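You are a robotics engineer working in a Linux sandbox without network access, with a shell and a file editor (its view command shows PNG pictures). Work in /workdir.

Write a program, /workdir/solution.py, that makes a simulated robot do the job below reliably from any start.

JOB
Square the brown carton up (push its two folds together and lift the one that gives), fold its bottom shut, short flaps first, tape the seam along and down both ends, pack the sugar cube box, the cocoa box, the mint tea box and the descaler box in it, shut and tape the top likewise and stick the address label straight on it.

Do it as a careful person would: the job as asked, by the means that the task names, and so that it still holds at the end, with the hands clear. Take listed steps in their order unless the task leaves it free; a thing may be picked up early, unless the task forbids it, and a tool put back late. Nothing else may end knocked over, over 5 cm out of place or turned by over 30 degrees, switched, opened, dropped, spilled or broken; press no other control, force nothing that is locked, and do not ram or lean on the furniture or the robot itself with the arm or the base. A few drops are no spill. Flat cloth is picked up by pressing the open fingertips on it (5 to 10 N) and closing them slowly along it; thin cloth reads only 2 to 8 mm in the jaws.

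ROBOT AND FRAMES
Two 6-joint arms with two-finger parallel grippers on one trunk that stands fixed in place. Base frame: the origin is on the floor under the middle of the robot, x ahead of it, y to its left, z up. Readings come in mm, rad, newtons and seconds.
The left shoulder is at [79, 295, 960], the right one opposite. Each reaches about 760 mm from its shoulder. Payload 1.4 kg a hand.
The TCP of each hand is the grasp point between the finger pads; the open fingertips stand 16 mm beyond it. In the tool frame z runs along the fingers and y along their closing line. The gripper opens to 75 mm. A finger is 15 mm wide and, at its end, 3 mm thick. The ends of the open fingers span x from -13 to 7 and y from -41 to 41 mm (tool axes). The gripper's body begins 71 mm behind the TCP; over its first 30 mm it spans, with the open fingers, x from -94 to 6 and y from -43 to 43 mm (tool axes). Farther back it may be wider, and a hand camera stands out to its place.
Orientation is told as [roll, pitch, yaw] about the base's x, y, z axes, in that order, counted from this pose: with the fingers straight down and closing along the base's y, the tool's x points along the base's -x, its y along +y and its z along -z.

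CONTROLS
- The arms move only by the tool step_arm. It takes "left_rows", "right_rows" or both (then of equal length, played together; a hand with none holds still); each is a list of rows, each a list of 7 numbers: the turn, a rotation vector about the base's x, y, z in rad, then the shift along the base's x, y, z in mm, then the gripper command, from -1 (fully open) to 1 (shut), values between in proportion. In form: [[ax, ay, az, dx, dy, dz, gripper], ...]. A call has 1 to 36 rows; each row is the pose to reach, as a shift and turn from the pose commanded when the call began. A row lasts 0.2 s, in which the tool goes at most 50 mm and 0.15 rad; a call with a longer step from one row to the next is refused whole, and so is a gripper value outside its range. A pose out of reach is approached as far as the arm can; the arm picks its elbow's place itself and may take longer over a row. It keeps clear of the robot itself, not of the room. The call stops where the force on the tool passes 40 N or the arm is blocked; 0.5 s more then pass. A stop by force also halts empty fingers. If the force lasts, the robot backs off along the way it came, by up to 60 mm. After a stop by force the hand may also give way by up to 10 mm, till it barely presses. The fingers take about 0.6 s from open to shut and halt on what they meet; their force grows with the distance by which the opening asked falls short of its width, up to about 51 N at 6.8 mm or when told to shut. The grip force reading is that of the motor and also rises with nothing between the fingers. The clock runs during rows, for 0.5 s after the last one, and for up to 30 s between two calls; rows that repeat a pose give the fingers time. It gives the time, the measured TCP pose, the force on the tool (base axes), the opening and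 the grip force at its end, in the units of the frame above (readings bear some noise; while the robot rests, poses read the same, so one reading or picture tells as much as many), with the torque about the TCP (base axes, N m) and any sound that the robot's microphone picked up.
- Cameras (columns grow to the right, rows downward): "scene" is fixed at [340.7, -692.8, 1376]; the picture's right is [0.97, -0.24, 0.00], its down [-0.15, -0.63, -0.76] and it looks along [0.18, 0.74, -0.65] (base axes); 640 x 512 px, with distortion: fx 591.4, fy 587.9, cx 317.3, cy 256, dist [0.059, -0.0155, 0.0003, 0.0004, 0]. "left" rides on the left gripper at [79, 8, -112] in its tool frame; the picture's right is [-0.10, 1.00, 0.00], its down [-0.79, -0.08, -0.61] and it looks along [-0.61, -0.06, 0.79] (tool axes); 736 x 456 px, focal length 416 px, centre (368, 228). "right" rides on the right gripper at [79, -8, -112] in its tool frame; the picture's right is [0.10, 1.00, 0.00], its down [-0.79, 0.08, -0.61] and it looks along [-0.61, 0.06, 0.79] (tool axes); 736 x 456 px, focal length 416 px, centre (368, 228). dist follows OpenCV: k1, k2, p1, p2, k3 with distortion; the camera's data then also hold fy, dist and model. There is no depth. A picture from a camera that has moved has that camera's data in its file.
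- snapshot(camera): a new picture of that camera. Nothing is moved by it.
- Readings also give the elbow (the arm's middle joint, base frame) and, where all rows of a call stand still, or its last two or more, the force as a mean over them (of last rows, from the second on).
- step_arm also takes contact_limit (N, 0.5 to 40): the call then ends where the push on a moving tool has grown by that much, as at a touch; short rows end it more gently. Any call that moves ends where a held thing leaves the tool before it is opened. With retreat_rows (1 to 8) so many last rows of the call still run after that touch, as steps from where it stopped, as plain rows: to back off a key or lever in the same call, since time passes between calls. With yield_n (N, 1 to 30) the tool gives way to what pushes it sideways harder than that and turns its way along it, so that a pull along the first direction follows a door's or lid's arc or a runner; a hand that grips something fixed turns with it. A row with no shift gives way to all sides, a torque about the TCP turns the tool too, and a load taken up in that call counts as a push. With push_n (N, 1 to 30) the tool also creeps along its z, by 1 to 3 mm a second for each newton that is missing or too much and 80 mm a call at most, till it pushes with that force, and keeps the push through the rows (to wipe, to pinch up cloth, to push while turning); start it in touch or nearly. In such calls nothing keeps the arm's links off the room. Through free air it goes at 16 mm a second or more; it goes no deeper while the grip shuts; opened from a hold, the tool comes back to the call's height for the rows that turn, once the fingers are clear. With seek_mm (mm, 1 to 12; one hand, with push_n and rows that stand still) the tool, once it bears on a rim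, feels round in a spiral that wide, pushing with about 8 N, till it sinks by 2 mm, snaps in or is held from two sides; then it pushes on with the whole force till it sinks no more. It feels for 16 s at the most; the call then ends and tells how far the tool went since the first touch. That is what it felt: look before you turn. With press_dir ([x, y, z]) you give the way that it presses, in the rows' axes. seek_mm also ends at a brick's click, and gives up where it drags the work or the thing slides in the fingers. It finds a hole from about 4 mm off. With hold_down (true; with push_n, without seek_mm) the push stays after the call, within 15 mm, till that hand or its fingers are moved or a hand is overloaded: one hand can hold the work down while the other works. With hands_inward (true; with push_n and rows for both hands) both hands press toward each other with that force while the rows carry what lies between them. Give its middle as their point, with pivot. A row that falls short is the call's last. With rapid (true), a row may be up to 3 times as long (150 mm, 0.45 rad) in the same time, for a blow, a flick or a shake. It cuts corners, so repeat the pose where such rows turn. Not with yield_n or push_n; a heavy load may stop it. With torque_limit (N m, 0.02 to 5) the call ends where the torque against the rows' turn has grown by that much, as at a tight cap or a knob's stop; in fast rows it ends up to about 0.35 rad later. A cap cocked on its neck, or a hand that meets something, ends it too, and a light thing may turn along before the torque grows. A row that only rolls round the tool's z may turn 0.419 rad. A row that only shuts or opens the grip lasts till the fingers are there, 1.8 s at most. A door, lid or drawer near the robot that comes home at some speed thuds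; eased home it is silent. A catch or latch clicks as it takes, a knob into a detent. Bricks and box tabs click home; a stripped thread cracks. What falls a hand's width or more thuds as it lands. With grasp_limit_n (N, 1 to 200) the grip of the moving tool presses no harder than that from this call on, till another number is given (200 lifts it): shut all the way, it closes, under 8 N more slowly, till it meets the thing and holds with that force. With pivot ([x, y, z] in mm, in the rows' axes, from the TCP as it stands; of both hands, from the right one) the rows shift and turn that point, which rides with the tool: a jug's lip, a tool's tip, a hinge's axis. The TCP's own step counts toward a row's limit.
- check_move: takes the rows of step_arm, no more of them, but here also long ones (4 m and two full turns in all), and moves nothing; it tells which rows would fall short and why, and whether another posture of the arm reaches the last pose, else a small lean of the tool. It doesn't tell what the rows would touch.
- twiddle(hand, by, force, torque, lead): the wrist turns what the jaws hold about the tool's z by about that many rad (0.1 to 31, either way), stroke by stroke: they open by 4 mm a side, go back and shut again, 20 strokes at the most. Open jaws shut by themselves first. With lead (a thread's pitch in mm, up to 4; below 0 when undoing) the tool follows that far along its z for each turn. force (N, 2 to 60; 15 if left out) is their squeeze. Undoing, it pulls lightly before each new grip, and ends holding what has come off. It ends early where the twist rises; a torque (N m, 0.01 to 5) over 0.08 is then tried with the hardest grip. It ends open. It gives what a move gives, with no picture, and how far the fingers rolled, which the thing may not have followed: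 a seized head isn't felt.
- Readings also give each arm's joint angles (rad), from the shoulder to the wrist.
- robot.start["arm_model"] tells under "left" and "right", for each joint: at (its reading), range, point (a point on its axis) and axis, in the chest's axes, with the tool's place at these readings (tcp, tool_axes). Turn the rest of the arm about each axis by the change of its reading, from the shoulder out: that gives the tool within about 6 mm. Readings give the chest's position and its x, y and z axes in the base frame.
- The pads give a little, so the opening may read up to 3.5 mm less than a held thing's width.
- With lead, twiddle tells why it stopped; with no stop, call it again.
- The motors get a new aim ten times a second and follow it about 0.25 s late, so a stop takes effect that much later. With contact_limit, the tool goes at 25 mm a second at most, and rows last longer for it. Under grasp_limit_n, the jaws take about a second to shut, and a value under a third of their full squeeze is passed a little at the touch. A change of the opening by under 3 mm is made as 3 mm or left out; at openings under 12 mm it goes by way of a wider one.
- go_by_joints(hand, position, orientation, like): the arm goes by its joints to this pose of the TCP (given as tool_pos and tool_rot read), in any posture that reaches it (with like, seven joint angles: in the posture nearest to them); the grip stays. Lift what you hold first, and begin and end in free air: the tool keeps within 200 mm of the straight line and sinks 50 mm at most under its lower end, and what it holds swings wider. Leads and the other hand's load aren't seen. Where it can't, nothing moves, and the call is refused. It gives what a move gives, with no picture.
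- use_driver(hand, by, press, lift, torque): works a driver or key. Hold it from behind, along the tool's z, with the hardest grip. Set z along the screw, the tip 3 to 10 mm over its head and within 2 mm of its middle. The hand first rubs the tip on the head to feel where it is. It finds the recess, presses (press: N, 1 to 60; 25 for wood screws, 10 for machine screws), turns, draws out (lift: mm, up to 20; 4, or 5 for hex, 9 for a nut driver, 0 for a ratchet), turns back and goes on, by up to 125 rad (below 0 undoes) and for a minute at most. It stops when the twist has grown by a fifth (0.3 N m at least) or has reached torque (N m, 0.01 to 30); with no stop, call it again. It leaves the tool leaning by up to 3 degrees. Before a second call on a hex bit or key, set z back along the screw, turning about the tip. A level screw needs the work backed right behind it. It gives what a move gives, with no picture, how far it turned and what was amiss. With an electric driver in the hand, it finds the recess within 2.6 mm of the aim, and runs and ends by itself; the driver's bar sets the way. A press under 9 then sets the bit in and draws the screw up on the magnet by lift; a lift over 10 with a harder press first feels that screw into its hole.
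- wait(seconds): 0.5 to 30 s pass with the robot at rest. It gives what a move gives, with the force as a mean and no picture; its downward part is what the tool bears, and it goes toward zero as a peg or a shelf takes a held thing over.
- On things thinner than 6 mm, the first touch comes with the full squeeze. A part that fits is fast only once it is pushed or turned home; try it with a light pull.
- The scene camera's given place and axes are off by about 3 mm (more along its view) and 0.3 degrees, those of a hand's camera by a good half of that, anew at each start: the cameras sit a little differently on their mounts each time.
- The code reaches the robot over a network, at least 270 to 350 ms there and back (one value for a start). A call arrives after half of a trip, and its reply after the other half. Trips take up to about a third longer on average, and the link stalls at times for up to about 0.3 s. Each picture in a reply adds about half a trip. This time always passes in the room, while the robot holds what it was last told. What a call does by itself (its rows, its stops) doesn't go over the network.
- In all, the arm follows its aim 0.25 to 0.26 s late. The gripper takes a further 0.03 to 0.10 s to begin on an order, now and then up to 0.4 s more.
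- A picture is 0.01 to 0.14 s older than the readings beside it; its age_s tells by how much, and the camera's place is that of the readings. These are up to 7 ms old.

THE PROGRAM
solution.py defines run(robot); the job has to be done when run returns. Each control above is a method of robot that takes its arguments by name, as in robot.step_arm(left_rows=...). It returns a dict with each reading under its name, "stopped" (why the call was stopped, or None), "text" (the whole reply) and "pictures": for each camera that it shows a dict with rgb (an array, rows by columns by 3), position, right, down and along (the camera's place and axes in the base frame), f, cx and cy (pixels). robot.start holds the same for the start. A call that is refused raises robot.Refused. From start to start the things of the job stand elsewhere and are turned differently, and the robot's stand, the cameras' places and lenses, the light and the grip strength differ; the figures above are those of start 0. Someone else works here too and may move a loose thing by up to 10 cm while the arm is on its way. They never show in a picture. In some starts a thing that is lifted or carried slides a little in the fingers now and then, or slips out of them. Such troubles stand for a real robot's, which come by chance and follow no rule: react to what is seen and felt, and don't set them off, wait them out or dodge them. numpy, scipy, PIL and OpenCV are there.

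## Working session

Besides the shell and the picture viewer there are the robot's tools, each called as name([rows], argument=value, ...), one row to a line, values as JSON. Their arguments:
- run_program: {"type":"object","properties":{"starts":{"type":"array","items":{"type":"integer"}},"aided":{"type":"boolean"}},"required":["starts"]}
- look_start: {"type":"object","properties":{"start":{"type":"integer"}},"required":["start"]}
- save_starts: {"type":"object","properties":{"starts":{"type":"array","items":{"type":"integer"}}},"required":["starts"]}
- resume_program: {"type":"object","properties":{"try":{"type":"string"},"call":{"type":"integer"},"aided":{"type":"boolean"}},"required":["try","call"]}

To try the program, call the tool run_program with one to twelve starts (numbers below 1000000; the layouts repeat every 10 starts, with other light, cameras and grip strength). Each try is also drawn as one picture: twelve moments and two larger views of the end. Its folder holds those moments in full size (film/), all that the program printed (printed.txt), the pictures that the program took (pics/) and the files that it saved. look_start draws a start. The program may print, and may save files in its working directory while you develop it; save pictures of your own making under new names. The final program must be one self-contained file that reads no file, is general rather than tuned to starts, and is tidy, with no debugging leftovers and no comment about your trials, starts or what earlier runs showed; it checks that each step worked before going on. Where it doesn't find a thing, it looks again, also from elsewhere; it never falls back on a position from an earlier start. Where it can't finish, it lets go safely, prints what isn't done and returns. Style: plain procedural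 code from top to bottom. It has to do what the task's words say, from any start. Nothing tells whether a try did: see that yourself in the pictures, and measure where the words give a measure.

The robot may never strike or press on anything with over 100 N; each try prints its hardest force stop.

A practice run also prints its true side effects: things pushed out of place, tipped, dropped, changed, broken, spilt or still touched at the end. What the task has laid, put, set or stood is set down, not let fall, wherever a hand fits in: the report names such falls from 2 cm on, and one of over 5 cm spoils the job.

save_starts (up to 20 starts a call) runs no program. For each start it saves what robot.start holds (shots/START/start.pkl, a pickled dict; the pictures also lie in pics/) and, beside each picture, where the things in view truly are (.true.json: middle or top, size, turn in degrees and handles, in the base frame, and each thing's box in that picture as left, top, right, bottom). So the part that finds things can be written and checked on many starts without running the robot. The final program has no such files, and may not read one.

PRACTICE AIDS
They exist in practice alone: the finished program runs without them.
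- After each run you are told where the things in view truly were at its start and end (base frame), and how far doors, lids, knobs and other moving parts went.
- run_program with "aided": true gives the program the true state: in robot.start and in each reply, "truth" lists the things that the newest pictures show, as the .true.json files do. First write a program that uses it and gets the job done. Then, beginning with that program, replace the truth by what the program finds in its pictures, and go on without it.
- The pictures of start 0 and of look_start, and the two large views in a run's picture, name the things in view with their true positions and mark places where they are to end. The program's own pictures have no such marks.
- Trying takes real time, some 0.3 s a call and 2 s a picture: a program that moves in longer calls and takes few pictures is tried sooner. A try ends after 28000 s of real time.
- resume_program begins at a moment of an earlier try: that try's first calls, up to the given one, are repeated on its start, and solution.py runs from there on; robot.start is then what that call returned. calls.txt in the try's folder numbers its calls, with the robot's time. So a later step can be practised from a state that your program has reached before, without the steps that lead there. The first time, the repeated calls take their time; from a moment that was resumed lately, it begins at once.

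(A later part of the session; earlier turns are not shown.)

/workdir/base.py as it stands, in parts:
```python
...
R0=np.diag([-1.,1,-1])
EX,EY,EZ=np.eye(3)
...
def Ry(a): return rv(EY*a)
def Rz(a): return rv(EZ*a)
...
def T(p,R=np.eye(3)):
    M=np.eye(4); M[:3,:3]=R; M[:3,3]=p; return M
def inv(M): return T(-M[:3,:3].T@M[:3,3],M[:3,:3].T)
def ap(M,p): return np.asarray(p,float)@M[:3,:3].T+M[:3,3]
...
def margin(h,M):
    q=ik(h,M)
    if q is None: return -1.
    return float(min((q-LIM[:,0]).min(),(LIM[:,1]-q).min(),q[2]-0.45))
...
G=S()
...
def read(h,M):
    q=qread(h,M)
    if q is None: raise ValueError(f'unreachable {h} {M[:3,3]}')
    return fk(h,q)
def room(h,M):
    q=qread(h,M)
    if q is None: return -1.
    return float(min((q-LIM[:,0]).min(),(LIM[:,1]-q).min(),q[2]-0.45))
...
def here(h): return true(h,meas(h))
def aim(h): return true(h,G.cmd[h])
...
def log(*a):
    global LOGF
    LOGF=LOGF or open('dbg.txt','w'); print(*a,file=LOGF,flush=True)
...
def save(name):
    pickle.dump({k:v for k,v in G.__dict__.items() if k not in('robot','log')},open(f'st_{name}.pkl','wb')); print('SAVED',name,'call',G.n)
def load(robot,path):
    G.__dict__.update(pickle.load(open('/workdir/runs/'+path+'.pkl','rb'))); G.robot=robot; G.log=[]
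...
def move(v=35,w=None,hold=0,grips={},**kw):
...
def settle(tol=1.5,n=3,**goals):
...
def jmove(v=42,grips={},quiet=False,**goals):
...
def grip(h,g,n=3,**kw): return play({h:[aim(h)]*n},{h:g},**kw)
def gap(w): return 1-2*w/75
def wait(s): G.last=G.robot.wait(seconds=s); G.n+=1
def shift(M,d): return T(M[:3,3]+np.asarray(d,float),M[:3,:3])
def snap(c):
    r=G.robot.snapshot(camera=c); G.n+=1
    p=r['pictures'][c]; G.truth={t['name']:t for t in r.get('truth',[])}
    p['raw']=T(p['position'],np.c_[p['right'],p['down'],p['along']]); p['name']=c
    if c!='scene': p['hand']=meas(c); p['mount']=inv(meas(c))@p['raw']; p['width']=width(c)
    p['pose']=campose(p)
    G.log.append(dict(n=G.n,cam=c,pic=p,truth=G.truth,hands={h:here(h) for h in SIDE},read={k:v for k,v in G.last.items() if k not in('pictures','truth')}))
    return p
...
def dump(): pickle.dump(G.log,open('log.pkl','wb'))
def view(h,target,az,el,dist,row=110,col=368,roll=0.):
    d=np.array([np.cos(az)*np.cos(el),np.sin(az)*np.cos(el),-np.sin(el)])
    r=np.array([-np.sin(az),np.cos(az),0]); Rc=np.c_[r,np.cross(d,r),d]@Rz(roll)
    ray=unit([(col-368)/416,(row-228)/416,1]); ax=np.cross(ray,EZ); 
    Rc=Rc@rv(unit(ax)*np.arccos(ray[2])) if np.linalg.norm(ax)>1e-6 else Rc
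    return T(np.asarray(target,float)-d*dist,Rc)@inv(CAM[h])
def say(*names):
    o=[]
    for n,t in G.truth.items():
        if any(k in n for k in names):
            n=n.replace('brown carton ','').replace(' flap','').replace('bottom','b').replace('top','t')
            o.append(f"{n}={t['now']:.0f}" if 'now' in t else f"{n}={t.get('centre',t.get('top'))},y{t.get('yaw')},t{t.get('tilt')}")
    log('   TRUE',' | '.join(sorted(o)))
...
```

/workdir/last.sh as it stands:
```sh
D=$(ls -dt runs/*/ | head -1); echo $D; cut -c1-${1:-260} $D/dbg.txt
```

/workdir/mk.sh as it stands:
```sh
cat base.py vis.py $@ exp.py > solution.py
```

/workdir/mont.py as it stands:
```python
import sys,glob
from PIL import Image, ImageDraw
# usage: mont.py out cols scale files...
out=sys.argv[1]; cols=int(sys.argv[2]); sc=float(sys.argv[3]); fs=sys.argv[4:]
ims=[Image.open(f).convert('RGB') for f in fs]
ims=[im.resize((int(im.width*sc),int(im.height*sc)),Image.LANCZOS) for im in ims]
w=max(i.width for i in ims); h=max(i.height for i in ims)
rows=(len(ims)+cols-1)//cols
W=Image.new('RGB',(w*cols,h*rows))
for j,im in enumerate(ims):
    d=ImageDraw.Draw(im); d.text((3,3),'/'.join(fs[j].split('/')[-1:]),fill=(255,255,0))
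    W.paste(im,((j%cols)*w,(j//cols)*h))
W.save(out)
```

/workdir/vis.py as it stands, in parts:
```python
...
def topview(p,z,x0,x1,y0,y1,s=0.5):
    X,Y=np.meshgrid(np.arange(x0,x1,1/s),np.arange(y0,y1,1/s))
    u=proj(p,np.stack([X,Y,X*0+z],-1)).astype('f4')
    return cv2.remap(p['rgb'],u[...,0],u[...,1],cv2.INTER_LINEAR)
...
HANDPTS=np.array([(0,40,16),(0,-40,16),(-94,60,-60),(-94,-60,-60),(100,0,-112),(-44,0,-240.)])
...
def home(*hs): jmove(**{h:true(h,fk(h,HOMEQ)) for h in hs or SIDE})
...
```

View /workdir/tmp/m.png

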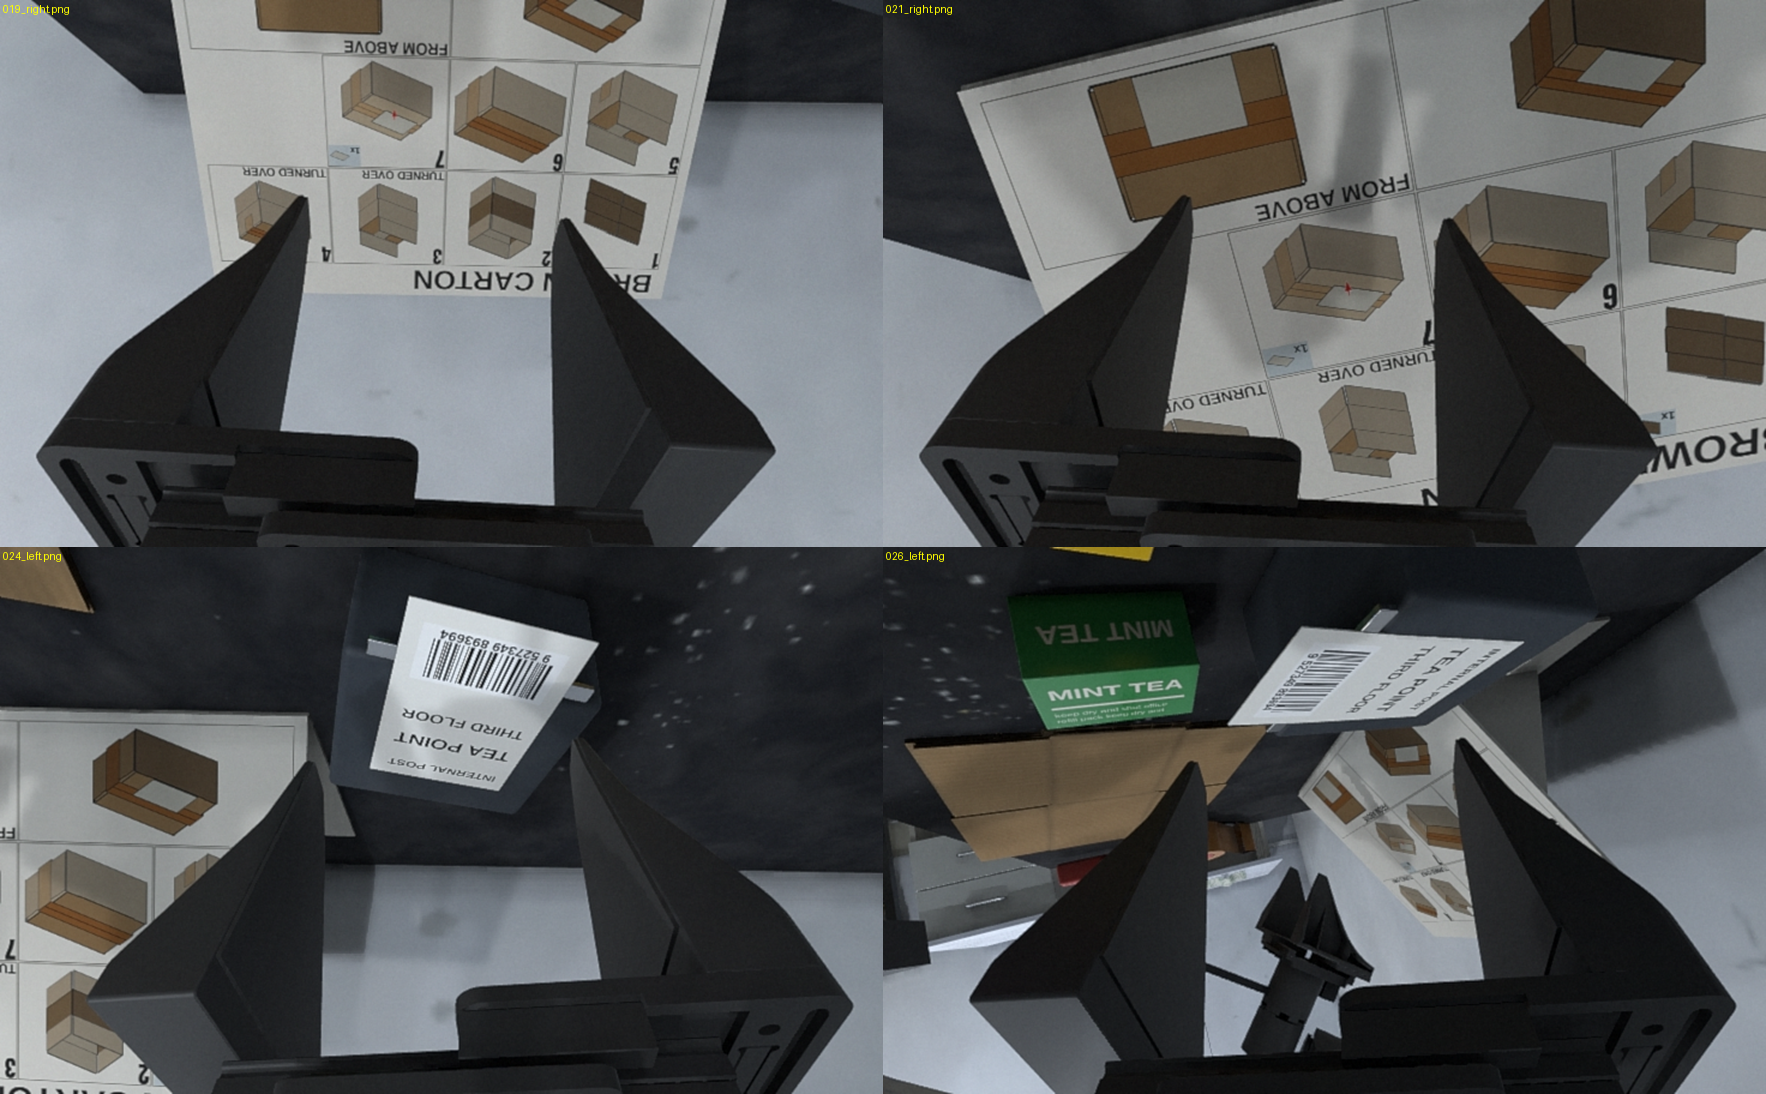

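```bash
cd /workdir; cat > exp.py <<'E'
def run(robot):
    load(robot,'006_start2/st_cal')
    home('right')
    g=np.array([479,-331,779.])
    for tg,az,el,d,row in [((143,-52,25),0,85,190,130),((143,-52,25),0,85,260,130),((25,0,25),0,85,330,130),((-94,-17,15),0,85,260,130),((143,-52,0),-1.0,55,220,120),((143,-52,0),1.0,55,220,120),((0,-17,0),1.2,50,280,120),((0,-17,0),-1.2,50,280,120)]:
        best=None
        for el_ in (el,el-10,el-20,el+10,el+20,el+30):
            for roll in (0,np.pi,np.pi/2,-np.pi/2):
                M=view('right',g+tg,az,np.radians(el_),d,row,roll=roll)
                if room('right',M)>0.05 and ap(M,HANDPTS)[:,2].min()>825 and best is None: best=M; log(tg,az,el_,roll)
        if best is None: log('skip',tg); continue
        jmove(right=best,quiet=True); snap('right'); say('gun','tape')
    log(G.truth)
    dump()
E
sh mk.sh
```

```text
(no output)
```

resume_program(try="006_start2", call=48, aided=true)

```text
start 2: the program ran to its end; ended at 126 s after 17 calls; force stops 0; side effects: none; picture: runs/012_start2/film.png
truly, at the start (base frame, mm): brown carton middle [455.0, 44.0, 752.0], turned -90.0 degrees; sugar cube box middle [360.0, 244.0, 768.0], turned 0.0 degrees; brown carton inside top [410.0, 44.0, 828.0], turned -90.0 degrees; cocoa box middle [360.0, 344.0, 770.0], turned 0.0 degrees; mint tea box middle [485.0, 244.0, 770.0], turned 0.0 degrees; descaler box middle [485.0, 344.0, 765.0], turned 0.0 degrees; address label middle [614.0, 269.0, 825.0], turned -90.0 degrees; brown carton front bottom flap middle [366.0, 44.0, 752.0], turned to 0.0 degrees (shut 90.0, open 0.0); brown carton left bottom flap middle [370.0, 74.0, 758.0], turned to 0.0 degrees (shut 90.0, open 0.0); brown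 carton back bottom flap middle [366.0, -106.0, 761.0], turned to 0.0 degrees (shut 90.0, open 0.0); brown carton right bottom flap middle [370.0, -136.0, 754.0], turned to -0.0 degrees (shut 90.0, open 0.0); brown carton left wall middle [455.0, 74.0, 758.0], turned to 2.0 degrees (shut 90.0, open 0.0); brown carton back wall middle [455.0, -106.0, 761.0], turned to 178.0 degrees (shut 90.0, open 0.0); brown carton right wall middle [455.0, -136.0, 754.0], turned to 2.0 degrees (shut 90.0, open 0.0); brown carton left top flap middle [540.0, 74.0, 758.0], turned to 0.0 degrees (shut 90.0, open 0.0); brown carton front top flap middle [544.0, 44.0, 752.0], turned to 0.0 degrees (shut 90.0, open 0.0)
truly, at the end (base frame, mm): brown carton middle [455.0, 44.0, 752.0], turned -90.0 degrees; brown carton inside top [410.0, 44.0, 828.0], turned -90.0 degrees; mint tea box middle [485.0, 244.0, 770.0], turned 0.0 degrees; descaler box middle [485.0, 344.0, 765.0], turned 0.0 degrees; address label middle [614.0, 269.0, 825.0], turned -90.0 degrees; red tape gun middle [479.0, -331.0, 779.0], turned 0.0 degrees; brown carton right wall middle [455.0, -136.0, 754.0], turned to 2.0 degrees (shut 90.0, open 0.0); brown carton right bottom flap middle [370.0, -136.0, 754.0], turned to -0.0 degrees (shut 90.0, open 0.0); brown carton back wall middle [455.0, -106.0, 761.0], turned to 178.0 degrees (shut 90.0, open 0.0); brown carton back bottom flap middle [366.0, -106.0, 761.0], turned to 0.0 degrees (shut 90.0, open 0.0); brown carton back top flap middle [544.0, -106.0, 761.0], turned to 0.0 degrees (shut 90.0, open 0.0); teal t-shirt middle [438.0, 592.0, 799.0], its own corners (two of the hem, then the upper outer ends) [[445.0, 500.0, 758.0], [420.0, 603.0, 757.0],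 [562.0, 512.0, 767.0], [378.0, 525.0, 756.0]], the middle of its top edge [469.0, 701.0, 759.0], 12% lying open; kit crate middle [460.0, 601.0, 792.0], turned 0.0 degrees; brown carton front bottom flap middle [366.0, 44.0, 752.0], turned to 0.0 degrees (shut 90.0, open 0.0); brown carton front top flap middle [544.0, 44.0, 752.0], turned to 0.0 degrees (shut 90.0, open 0.0); brown carton left wall middle [455.0, 74.0, 758.0], turned to 2.0 degrees (shut 90.0, open 0.0)
truly, parts that move: brown carton front bottom flap turns from 90 (shut) to 0 (open) degrees: 0 at the start, 0 to 0 on the way, 0 at the end; brown carton left bottom flap turns from 90 (shut) to 0 (open) degrees: 0 at the start, 0 to 0 on the way, 0 at the end; brown carton back bottom flap turns from 90 (shut) to 0 (open) degrees: 0 at the start, 0 to 0 on the way, 0 at the end; brown carton right bottom flap turns from 90 (shut) to 0 (open) degrees: -0 at the start, -0 to -0 on the way, -0 at the end; brown carton left wall turns from 90 (shut) to 0 (open) degrees: 2 at the start, 2 to 2 on the way, 2 at the end; brown carton back wall turns from 90 (shut) to 0 (open) degrees: 178 at the start, 178 to 178 on the way, 178 at the end; brown carton right wall turns from 90 (shut) to 0 (open) degrees: 2 at the start, 2 to 2 on the way, 2 at the end; brown carton left top flap turns from 90 (shut) to 0 (open) degrees: 0 at the start, 0 to 0 on the way, 0 at the end
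```

```bash
cd /workdir; sh last.sh 400; python3 mont.py tmp/m.png 2 1.1 runs/012_start2/pics/0[0-9][1-9]_right.png runs/012_start2/pics/010_right.png 2>&1; ls runs/012_start2/pics/*.png
```

```text
runs/012_start2/
#49 t=91.6 R [ 378.4 -193.5 1002.3] e=[-1.6 -0.2  1.2] r=[ 0.4 -0.   0.3] F=[ 1.7 -0.4  1.3] w=75.0/0.1; 
(143, -52, 25) 0 75 -1.5707963267948966
   TRUE red tape gun=[479.0, -331.0, 779.0],y0.0,t0
(143, -52, 25) 0 75 -1.5707963267948966
   TRUE red tape gun=[479.0, -331.0, 779.0],y0.0,t0
(25, 0, 25) 0 75 1.5707963267948966
   TRUE red tape gun=[479.0, -331.0, 779.0],y0.0,t0
(-94, -17, 15) 0 85 1.5707963267948966
   TRUE red tape gun=[479.0, -331.0, 779.0],y0.0,t0
(143, -52, 0) -1.0 35 0
   TRUE red tape gun=[479.0, -331.0, 779.0],y0.0,t0
(143, -52, 0) 1.0 75 3.141592653589793
   TRUE red tape gun=[479.0, -331.0, 779.0],y0.0,t0
(0, -17, 0) 1.2 50 0
   TRUE red tape gun=[479.0, -331.0, 779.0],y0.0,t0
(0, -17, 0) -1.2 50 0
   TRUE red tape gun=[479.0, -331.0, 779.0],y0.0,t0
{'brown carton': {'name': 'brown carton', 'centre': [455.0, 44.0, 752.0], 'size': [210.0, 101.0, 4.0], 'yaw': -90.0, 'tilt': 0, 'foot_top_z': [750.0, 753.0]}, 'sugar cube box': {'name': 'sugar cube box', 'centre': [360.0, 244.0, 768.0], 'size': [88.0, 52.0, 36.0], 'yaw': 0.0, 'tilt': 0, 'foot_top_z': [750.0, 786.0]}, 'brown carton inside': {'name': 'brown carton inside', 'top': [410.0, 44.0, 828.0
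Traceback (most recent call last):
  File "/workdir/mont.py", line 5, in <module>
    ims=[Image.open(f).convert('RGB') for f in fs]
         ~~~~~~~~~~^^^
FileNotFoundError: [Errno 2] No such file or directory: 'runs/012_start2/pics/010_right.png'
runs/012_start2/pics/067_right.png
runs/012_start2/pics/069_right.png
runs/012_start2/pics/073_right.png
runs/012_start2/pics/075_right.png
runs/012_start2/pics/077_right.png
runs/012_start2/pics/080_right.png
runs/012_start2/pics/083_right.png
runs/012_start2/pics/085_right.png
```

```bash
cd /workdir; python3 mont.py tmp/m.png 2 1.1 runs/012_start2/pics/*.png
```

```text
(no output)
```

View /workdir/tmp/m.png

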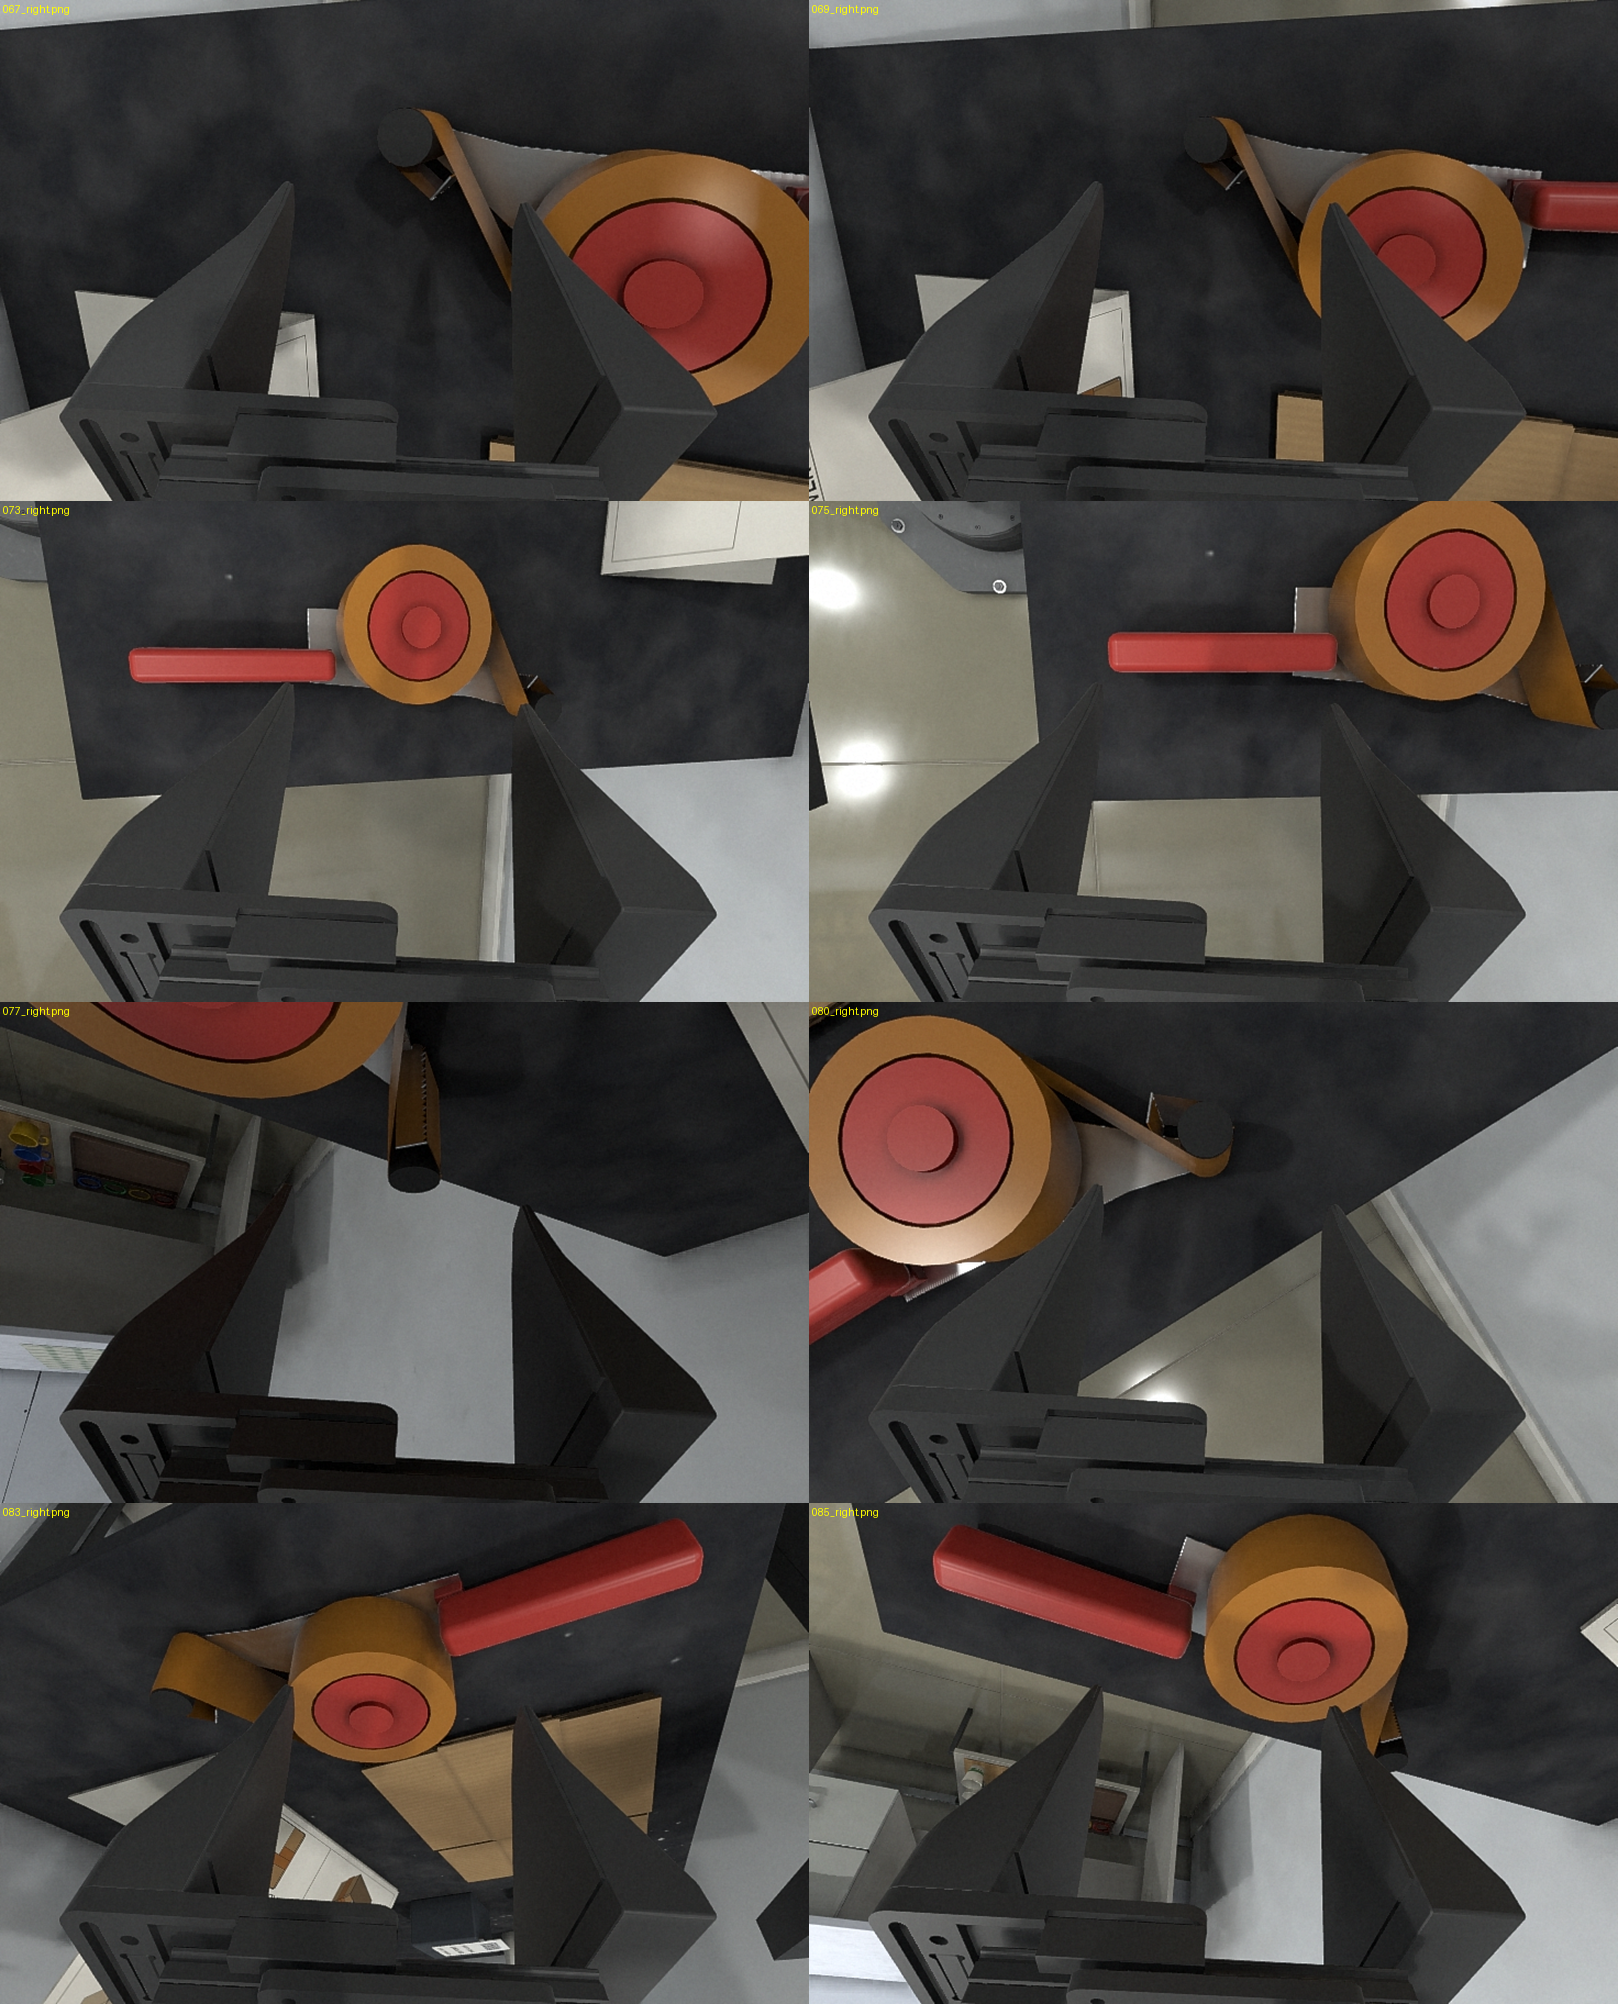

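```bash
cd /workdir; cat > an.py <<'E'
exec(open('/workdir/base.py').read()); exec(open('/workdir/vis.py').read())
from PIL import Image
def L(run): return pickle.load(open(f'/workdir/runs/{run}/log.pkl','rb'))
def grid(ims,cols,out='/workdir/tmp/m.png'):
    h=max(i.shape[0] for i in ims); w=max(i.shape[1] for i in ims); rows=(len(ims)+cols-1)//cols
    W=np.zeros((h*rows,w*cols,3),'u1')
    for j,i in enumerate(ims): W[j//cols*h:j//cols*h+i.shape[0],j%cols*w:j%cols*w+i.shape[1]]=i
    Image.fromarray(W).save(out)
def gam(i,g=0.6): return (255*(i/255.)**g).astype('u1')
E
cat > t.py <<'E'
exec(open('an.py').read())
lg_=L('012_start2'); ims=[]
for k,z,(x0,x1,y0,y1),s in [(0,804,(90,170,-80,0),8),(5,804,(90,170,-80,0),8),(2,804,(-160,160,-80,80),4),(3,794,(-160,160,-80,80),4)]:
    p=lg_[k]['pic']; im=gam(topview(p,z,479+x0,479+x1,-331+y0,-331+y1,s))[::-1].copy()
    st=10 if s>5 else 20
    for x in range(x0,x1,st): cv2.line(im,((x-x0)*s,0),((x-x0)*s,12),(0,255,0)); cv2.putText(im,str(x),((x-x0)*s,25),0,0.4,(0,255,0))
    for y in range(y0,y1,st): cv2.line(im,(0,(y1-y)*s),(12,(y1-y)*s),(0,255,0)); cv2.putText(im,str(y),(14,(y1-y)*s),0,0.4,(0,255,0))
    ims.append(im)
grid([np.hstack(ims[:2]),ims[2],ims[3]],1)
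E
python3 t.py
```

```text
(no output)
```

View /workdir/tmp/m.png

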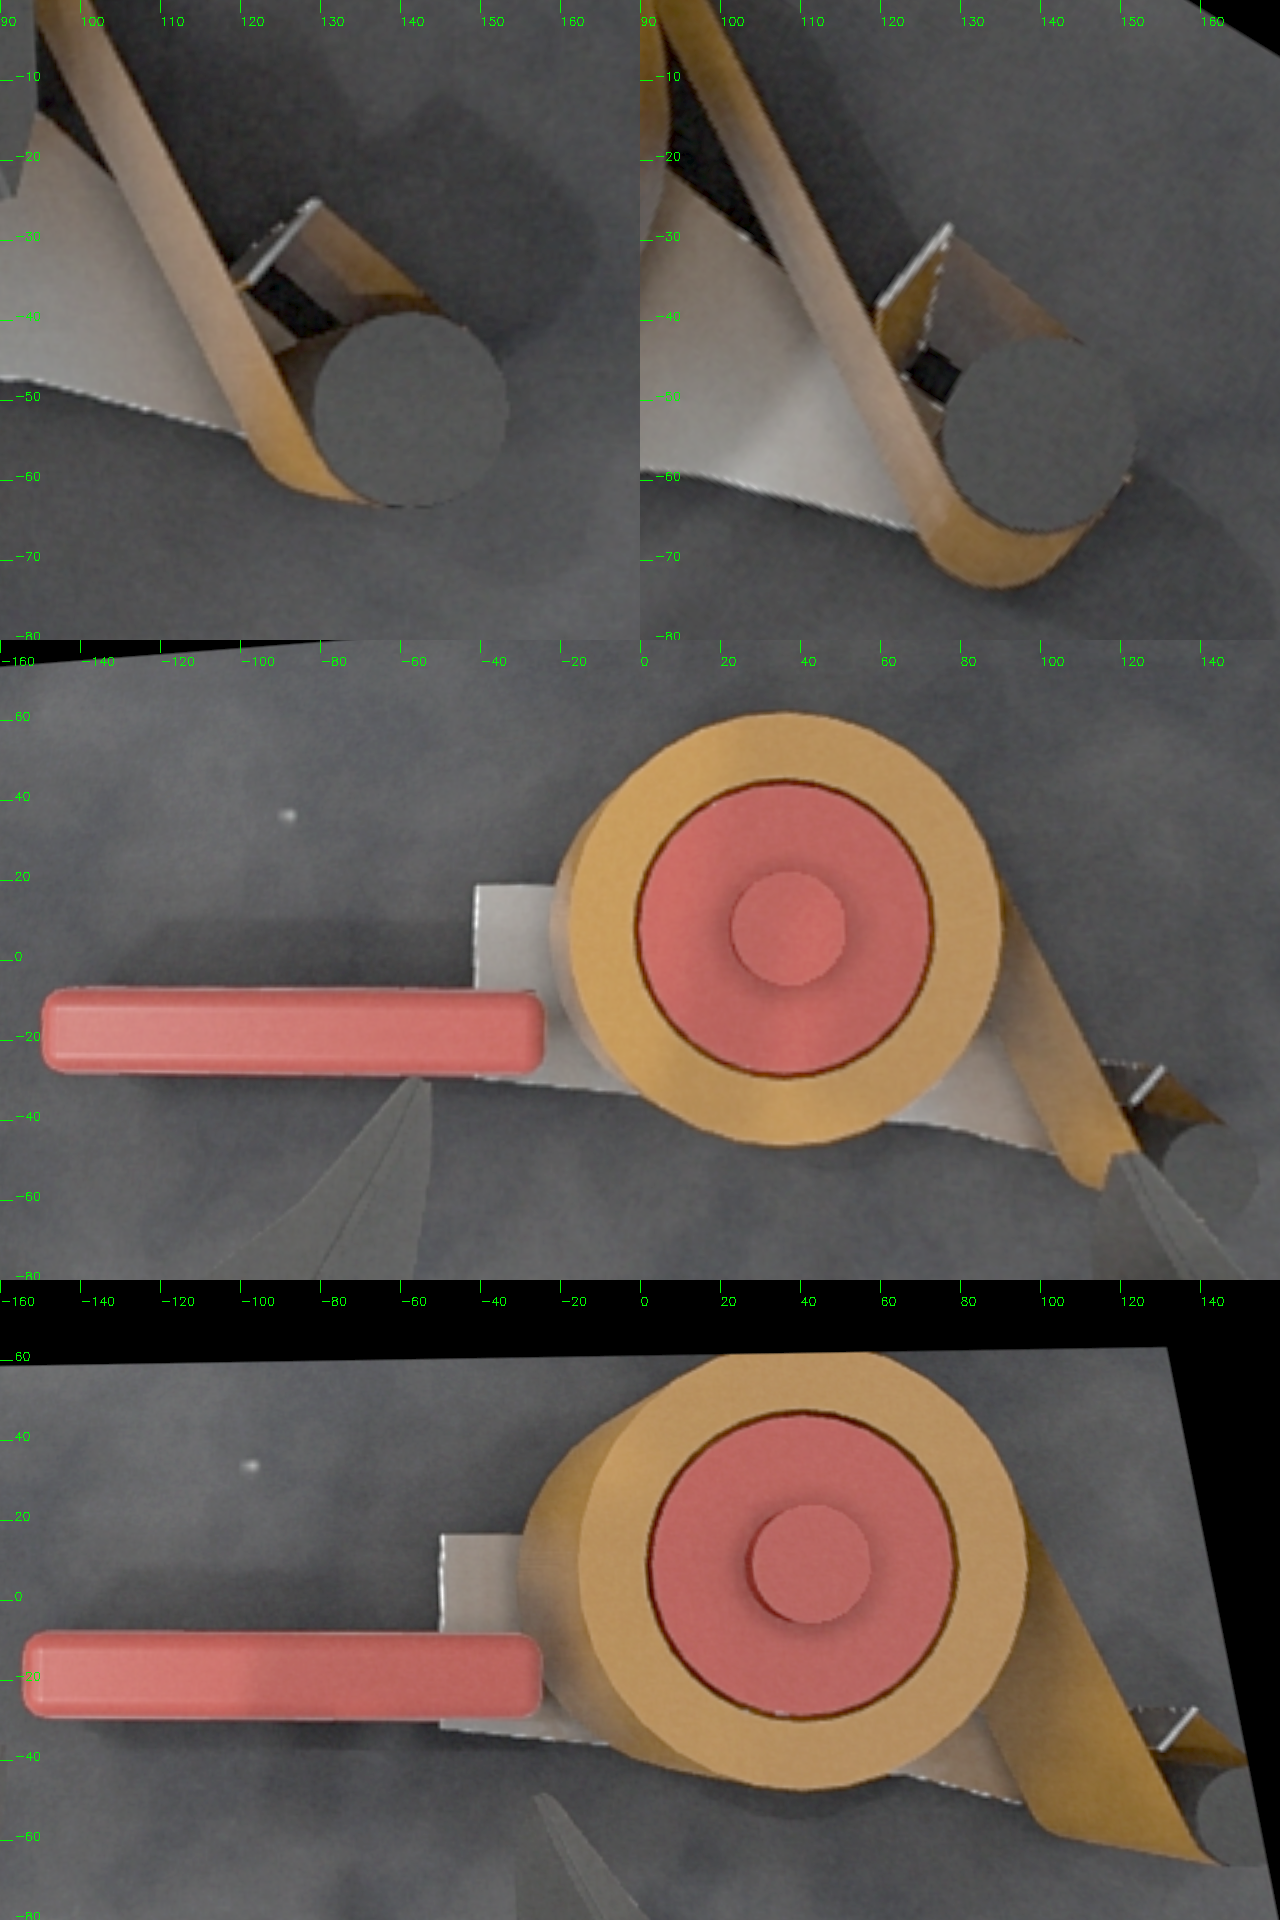

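```bash
cd /workdir; cat > t.py <<'E'
exec(open('an.py').read())
def gunR(phi,lam):
    d=np.array([np.cos(phi),np.sin(phi),0]); x=-EZ*np.cos(lam)-d*np.sin(lam); y=-d*np.cos(lam)+EZ*np.sin(lam)
    return np.c_[x,y,np.cross(x,y)],d
r=np.radians
for flip in (0,1):
  for a in (0,25,45):
    Gp=T([-195,32.5,-5],Ry(-r(a))@Rz(np.pi*flip)@R0)
    print('flip',flip,'a',a)
    for lam in (-20,0,20,40):
        row=[]
        for phi in range(0,360,30):
            R,d=gunR(r(phi),r(lam)); best=(-9,None)
            for x in (380,440,500,560):
                for y in (-200,-120,-40,40):
                    m=min(margin('right',T(np.array([x,y,z])+d*s,R)@Gp) for s in (-130,0,160) for z in (830,950))
                    if m>best[0]: best=(m,x,y)
            row.append(f'{phi}:{best[0]:.2f}({best[1]},{best[2]})' if best[0]>0 else '')
        print('  lam',lam,' '.join(x for x in row if x))
E
python3 t.py
```

```text
flip 0 a 0
  lam -20 
  lam 0 
  lam 20 
  lam 40 
flip 0 a 25
  lam -20 60:0.17(380,-40)
  lam 0 
  lam 20 180:0.28(440,-120)
  lam 40 180:0.29(560,-120) 210:0.31(380,40)
flip 0 a 45
  lam -20 60:0.19(380,-40)
  lam 0 
  lam 20 180:0.06(380,-120)
  lam 40 180:0.30(560,-120) 210:0.38(380,40)
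flip 1 a 0
  lam -20 60:0.35(560,-120) 90:0.55(560,40) 120:0.71(560,40) 150:0.54(440,40)
  lam 0 60:0.41(560,-200) 90:0.66(560,-200) 120:0.79(560,40) 150:0.64(440,40) 180:0.32(380,40)
  lam 20 60:0.22(500,-200) 90:0.64(560,-200) 120:0.71(560,-40) 150:0.65(500,40) 180:0.34(440,40)
  lam 40 60:0.09(380,-200) 90:0.51(560,-200) 120:0.59(560,-40) 150:0.56(560,40) 180:0.31(560,40)
flip 1 a 25
  lam -20 60:0.63(560,-200) 90:0.89(560,-200) 120:0.91(440,40)
  lam 0 60:0.22(380,-200) 90:0.82(500,-200) 120:0.93(440,-40) 150:0.66(380,-40)
  lam 20 90:0.52(440,-200) 120:0.90(500,-120) 150:0.97(380,40) 180:0.52(380,40)
  lam 40 120:0.85(560,-200) 150:0.98(500,40) 180:0.51(500,40) 210:0.39(380,40)
flip 1 a 45
  lam -20 30:0.00(440,-200) 60:0.54(440,-200) 90:0.58(380,-40) 120:0.45(380,40)
  lam 0 90:0.27(380,-200) 120:0.38(380,-120)
  lam 20 120:0.41(500,-200) 150:0.47(380,-120) 180:0.14(380,-120)
  lam 40 120:0.36(500,-200) 150:0.79(500,-120) 180:0.79(380,40) 210:0.46(380,40)
```

```bash
cd /workdir; cat >> base.py <<'E'
def gunR(phi,lam):
    d=np.array([np.cos(phi),np.sin(phi),0]); x=-EZ*np.cos(lam)-d*np.sin(lam); y=-d*np.cos(lam)+EZ*np.sin(lam)
    return np.c_[x,y,np.cross(x,y)]
rad=np.radians
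def tell(*skip):
    for n,t in G.truth.items():
        if not any(k in n for k in ('box','shirt','crate','carton','label')+skip): log('   T',{k:v for k,v in t.items() if k not in('box',)})
E
cat > exp.py <<'E'
def run(robot):
    load(robot,'006_start2/st_cal')
    home('right','left')
    GUN=T([479+141.5,-331-51,779.]); G.GP=GP=T([-196.5,32.5,-7],Ry(-rad(35))@R0)
    M=GUN@GP
    jmove(right=shift(M,[0,0,80]),grips={'right':gap(50)})
    move(right=shift(M,[0,0,10]),v=15); settle(right=shift(M,[0,0,10])); move(right=shift(aim('right'),[0,0,-10]),v=5); settle(right=M)
    snap('right')
    grip('right',1,5); snap('right'); say('gun')
    move(right=shift(aim('right'),[0,0,100]),v=10,hold=2); snap('right'); tell(); log('expect',ap(here('right')@inv(GP),[-141.5,51,0]))
    wait(5); snap('right'); tell()
    R=gunR(np.pi,rad(35))
    jmove(right=T([540,-130,762+12+60],R)@GP); snap('right'); tell(); log('expect',ap(here('right')@inv(GP),[-141.5,51,0]))
    snap('scene')
    save('gun'); dump()
E
sh mk.sh
```

```text
(no output)
```

resume_program(try="006_start2", call=48, aided=true)

```text
start 2: the program ran to its end; ended at 119 s after 18 calls; force stops 0; side effects: parcel gun is still touched; picture: runs/013_start2/film.png
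truly, at the start (base frame, mm): brown carton middle [455.0, 44.0, 752.0], turned -90.0 degrees; sugar cube box middle [360.0, 244.0, 768.0], turned 0.0 degrees; brown carton inside top [410.0, 44.0, 828.0], turned -90.0 degrees; cocoa box middle [360.0, 344.0, 770.0], turned 0.0 degrees; mint tea box middle [485.0, 244.0, 770.0], turned 0.0 degrees; descaler box middle [485.0, 344.0, 765.0], turned 0.0 degrees; address label middle [614.0, 269.0, 825.0], turned -90.0 degrees; brown carton front bottom flap middle [366.0, 44.0, 752.0], turned to 0.0 degrees (shut 90.0, open 0.0); brown carton left bottom flap middle [370.0, 74.0, 758.0], turned to 0.0 degrees (shut 90.0, open 0.0); brown carton back bottom flap middle [366.0, -106.0, 761.0], turned to 0.0 degrees (shut 90.0, open 0.0); brown carton right bottom flap middle [370.0, -136.0, 754.0], turned to -0.0 degrees (shut 90.0, open 0.0); brown carton left wall middle [455.0, 74.0, 758.0], turned to 2.0 degrees (shut 90.0, open 0.0); brown carton back wall middle [455.0, -106.0, 761.0], turned to 178.0 degrees (shut 90.0, open 0.0); brown carton right wall middle [455.0, -136.0, 754.0], turned to 2.0 degrees (shut 90.0, open 0.0); brown carton left top flap middle [540.0, 74.0, 758.0], turned to 0.0 degrees (shut 90.0, open 0.0); brown carton front top flap middle [544.0, 44.0, 752.0], turned to 0.0 degrees (shut 90.0, open 0.0)
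truly, at the end (base frame, mm): brown carton middle [455.0, 44.0, 752.0], turned -90.0 degrees; sugar cube box middle [360.0, 244.0, 768.0], turned 0.0 degrees; brown carton inside top [410.0, 44.0, 828.0], turned -90.0 degrees; cocoa box middle [360.0, 344.0, 770.0], turned 0.0 degrees; mint tea box middle [485.0, 244.0, 770.0], turned 0.0 degrees; descaler box middle [485.0, 344.0, 765.0], turned 0.0 degrees; address label middle [614.0, 269.0, 825.0], turned -90.0 degrees; red tape gun middle [491.0, -141.0, 951.0], turned -8.0 degrees; brown carton back wall middle [455.0, -106.0, 761.0], turned to 178.0 degrees (shut 90.0, open 0.0); brown carton right wall middle [455.0, -136.0, 754.0], turned to 2.0 degrees (shut 90.0, open 0.0); brown carton back bottom flap middle [366.0, -106.0, 761.0], turned to 0.0 degrees (shut 90.0, open 0.0); brown carton right bottom flap middle [370.0, -136.0, 754.0], turned to -0.0 degrees (shut 90.0, open 0.0); brown carton back top flap middle [544.0, -106.0, 761.0], turned to 0.0 degrees (shut 90.0, open 0.0); brown carton right top flap middle [540.0, -136.0, 754.0], turned to -0.0 degrees (shut 90.0, open 0.0); brown carton left bottom flap middle [370.0, 74.0, 758.0], turned to 0.0 degrees (shut 90.0, open 0.0); brown carton left wall middle [455.0, 74.0, 758.0], turned to 2.0 degrees (shut 90.0, open 0.0)
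truly, parts that move: brown carton front bottom flap turns from 90 (shut) to 0 (open) degrees: 0 at the start, 0 to 0 on the way, 0 at the end; brown carton left bottom flap turns from 90 (shut) to 0 (open) degrees: 0 at the start, 0 to 0 on the way, 0 at the end; brown carton back bottom flap turns from 90 (shut) to 0 (open) degrees: 0 at the start, 0 to 0 on the way, 0 at the end; brown carton right bottom flap turns from 90 (shut) to 0 (open) degrees: -0 at the start, -0 to -0 on the way, -0 at the end; brown carton left wall turns from 90 (shut) to 0 (open) degrees: 2 at the start, 2 to 2 on the way, 2 at the end; brown carton back wall turns from 90 (shut) to 0 (open) degrees: 178 at the start, 178 to 178 on the way, 178 at the end; brown carton right wall turns from 90 (shut) to 0 (open) degrees: 2 at the start, 2 to 2 on the way, 2 at the end; brown carton left top flap turns from 90 (shut) to 0 (open) degrees: 0 at the start, 0 to 0 on the way, 0 at the end
SAVED gun call 66
```

```bash
cd /workdir; cat > pics.sh <<'E'
D=$(ls -dt runs/*/ | head -1); python3 mont.py tmp/m.png ${1:-3} ${2:-0.8} $D/pics/*.png
E
sh last.sh 300; cat runs/013*/printed.txt; sh pics.sh
```

```text
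runs/013_start2/
#49 t=91.6 R [ 375.4 -192.7  999.8] e=[-4.7  0.6 -1.2] r=[0.3 0.3 0.4] F=[-5.7 -3.2 -3. ] w=75.0/0.1; L [ 381.2  204.5 1001.4] e=[-1.9  0.9  1. ] r=[-0.5 -0.3  0.3] F=[-4.7  2.1 -3.7] w=75.0/0.1; 
#50 t=93.6 R [ 425.5 -349.9  856. ] e=[ 1.5 -0.4  4. ] r=[-0.3 -0.2 -0.3] F=[3.9 0.9 1.1] w=50.1/0.1; 
#51 t=95.4 R [ 425.3 -350.2  786.9] e=[ 1.4 -0.7  4.8] r=[-0.3 -0.4 -0.2] F=[0.5 0.8 3.2] w=50.1/0.0; 
   settled ('right', array([-0.7,  0.2, -1.6]))
#55 t=100.3 R [ 426.1 -349.9  775.4] e=[ 2.3 -0.6  4.6] r=[-0.4 -0.6 -0.1] F=[-0.4  1.3  0.8] w=50.1/0.1; 
   settled ('right', array([-0.2,  0.9, -0.6]))
#58 t=104.0 R [ 423.7 -348.7  771.3] e=[2.  0.3 4. ] r=[-0.1 -0.6  0. ] F=[0.8 0.3 1.6] w=21.9/54.4; 
   TRUE red tape gun=[479.0, -331.0, 779.0],y0.0,t0
#60 t=107.7 R [ 396.9 -345.   842.7] e=[-25.4   4.  -23.3] r=[ 0.7  6.2 -0.1] F=[-0.1  0.5 -7.4] w=21.9/53.8; 
   T {'name': 'red tape gun', 'centre': [453.0, -328.0, 842.0], 'size': [307.0, 125.0, 58.0], 'yaw': 0.0, 'tilt': 7, 'foot_top_z': [794.0, 891.0], 'handles': [[360.0, -345.0, 854.0]]}
expect [ 452.4 -326.6  843.5]
   T {'name': 'red tape gun', 'centre': [453.0, -328.0, 843.0], 'size': [307.0, 125.0, 58.0], 'yaw': 0.0, 'tilt': 7, 'foot_top_z': [794.0, 892.0], 'handles': [[360.0, -346.0, 854.0]]}
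#64 t=118.2 R [ 448.1 -129.   989.4] e=[ -6.8  -6.  -23.8] r=[-3.   5.3 -2.1] F=[-2.8 -0.4 -4.4] w=21.9/54.2; 
   T {'name': 'red tape gun', 'centre': [491.0, -141.0, 951.0], 'size': [307.0, 125.0, 58.0], 'yaw': -8.0, 'tilt': 86, 'foot_top_z': [785.0, 1117.0], 'handles': [[431.0, -134.0, 1024.0]]}
expect [ 491.1 -139.6  951.2]
SAVED gun call 66
```

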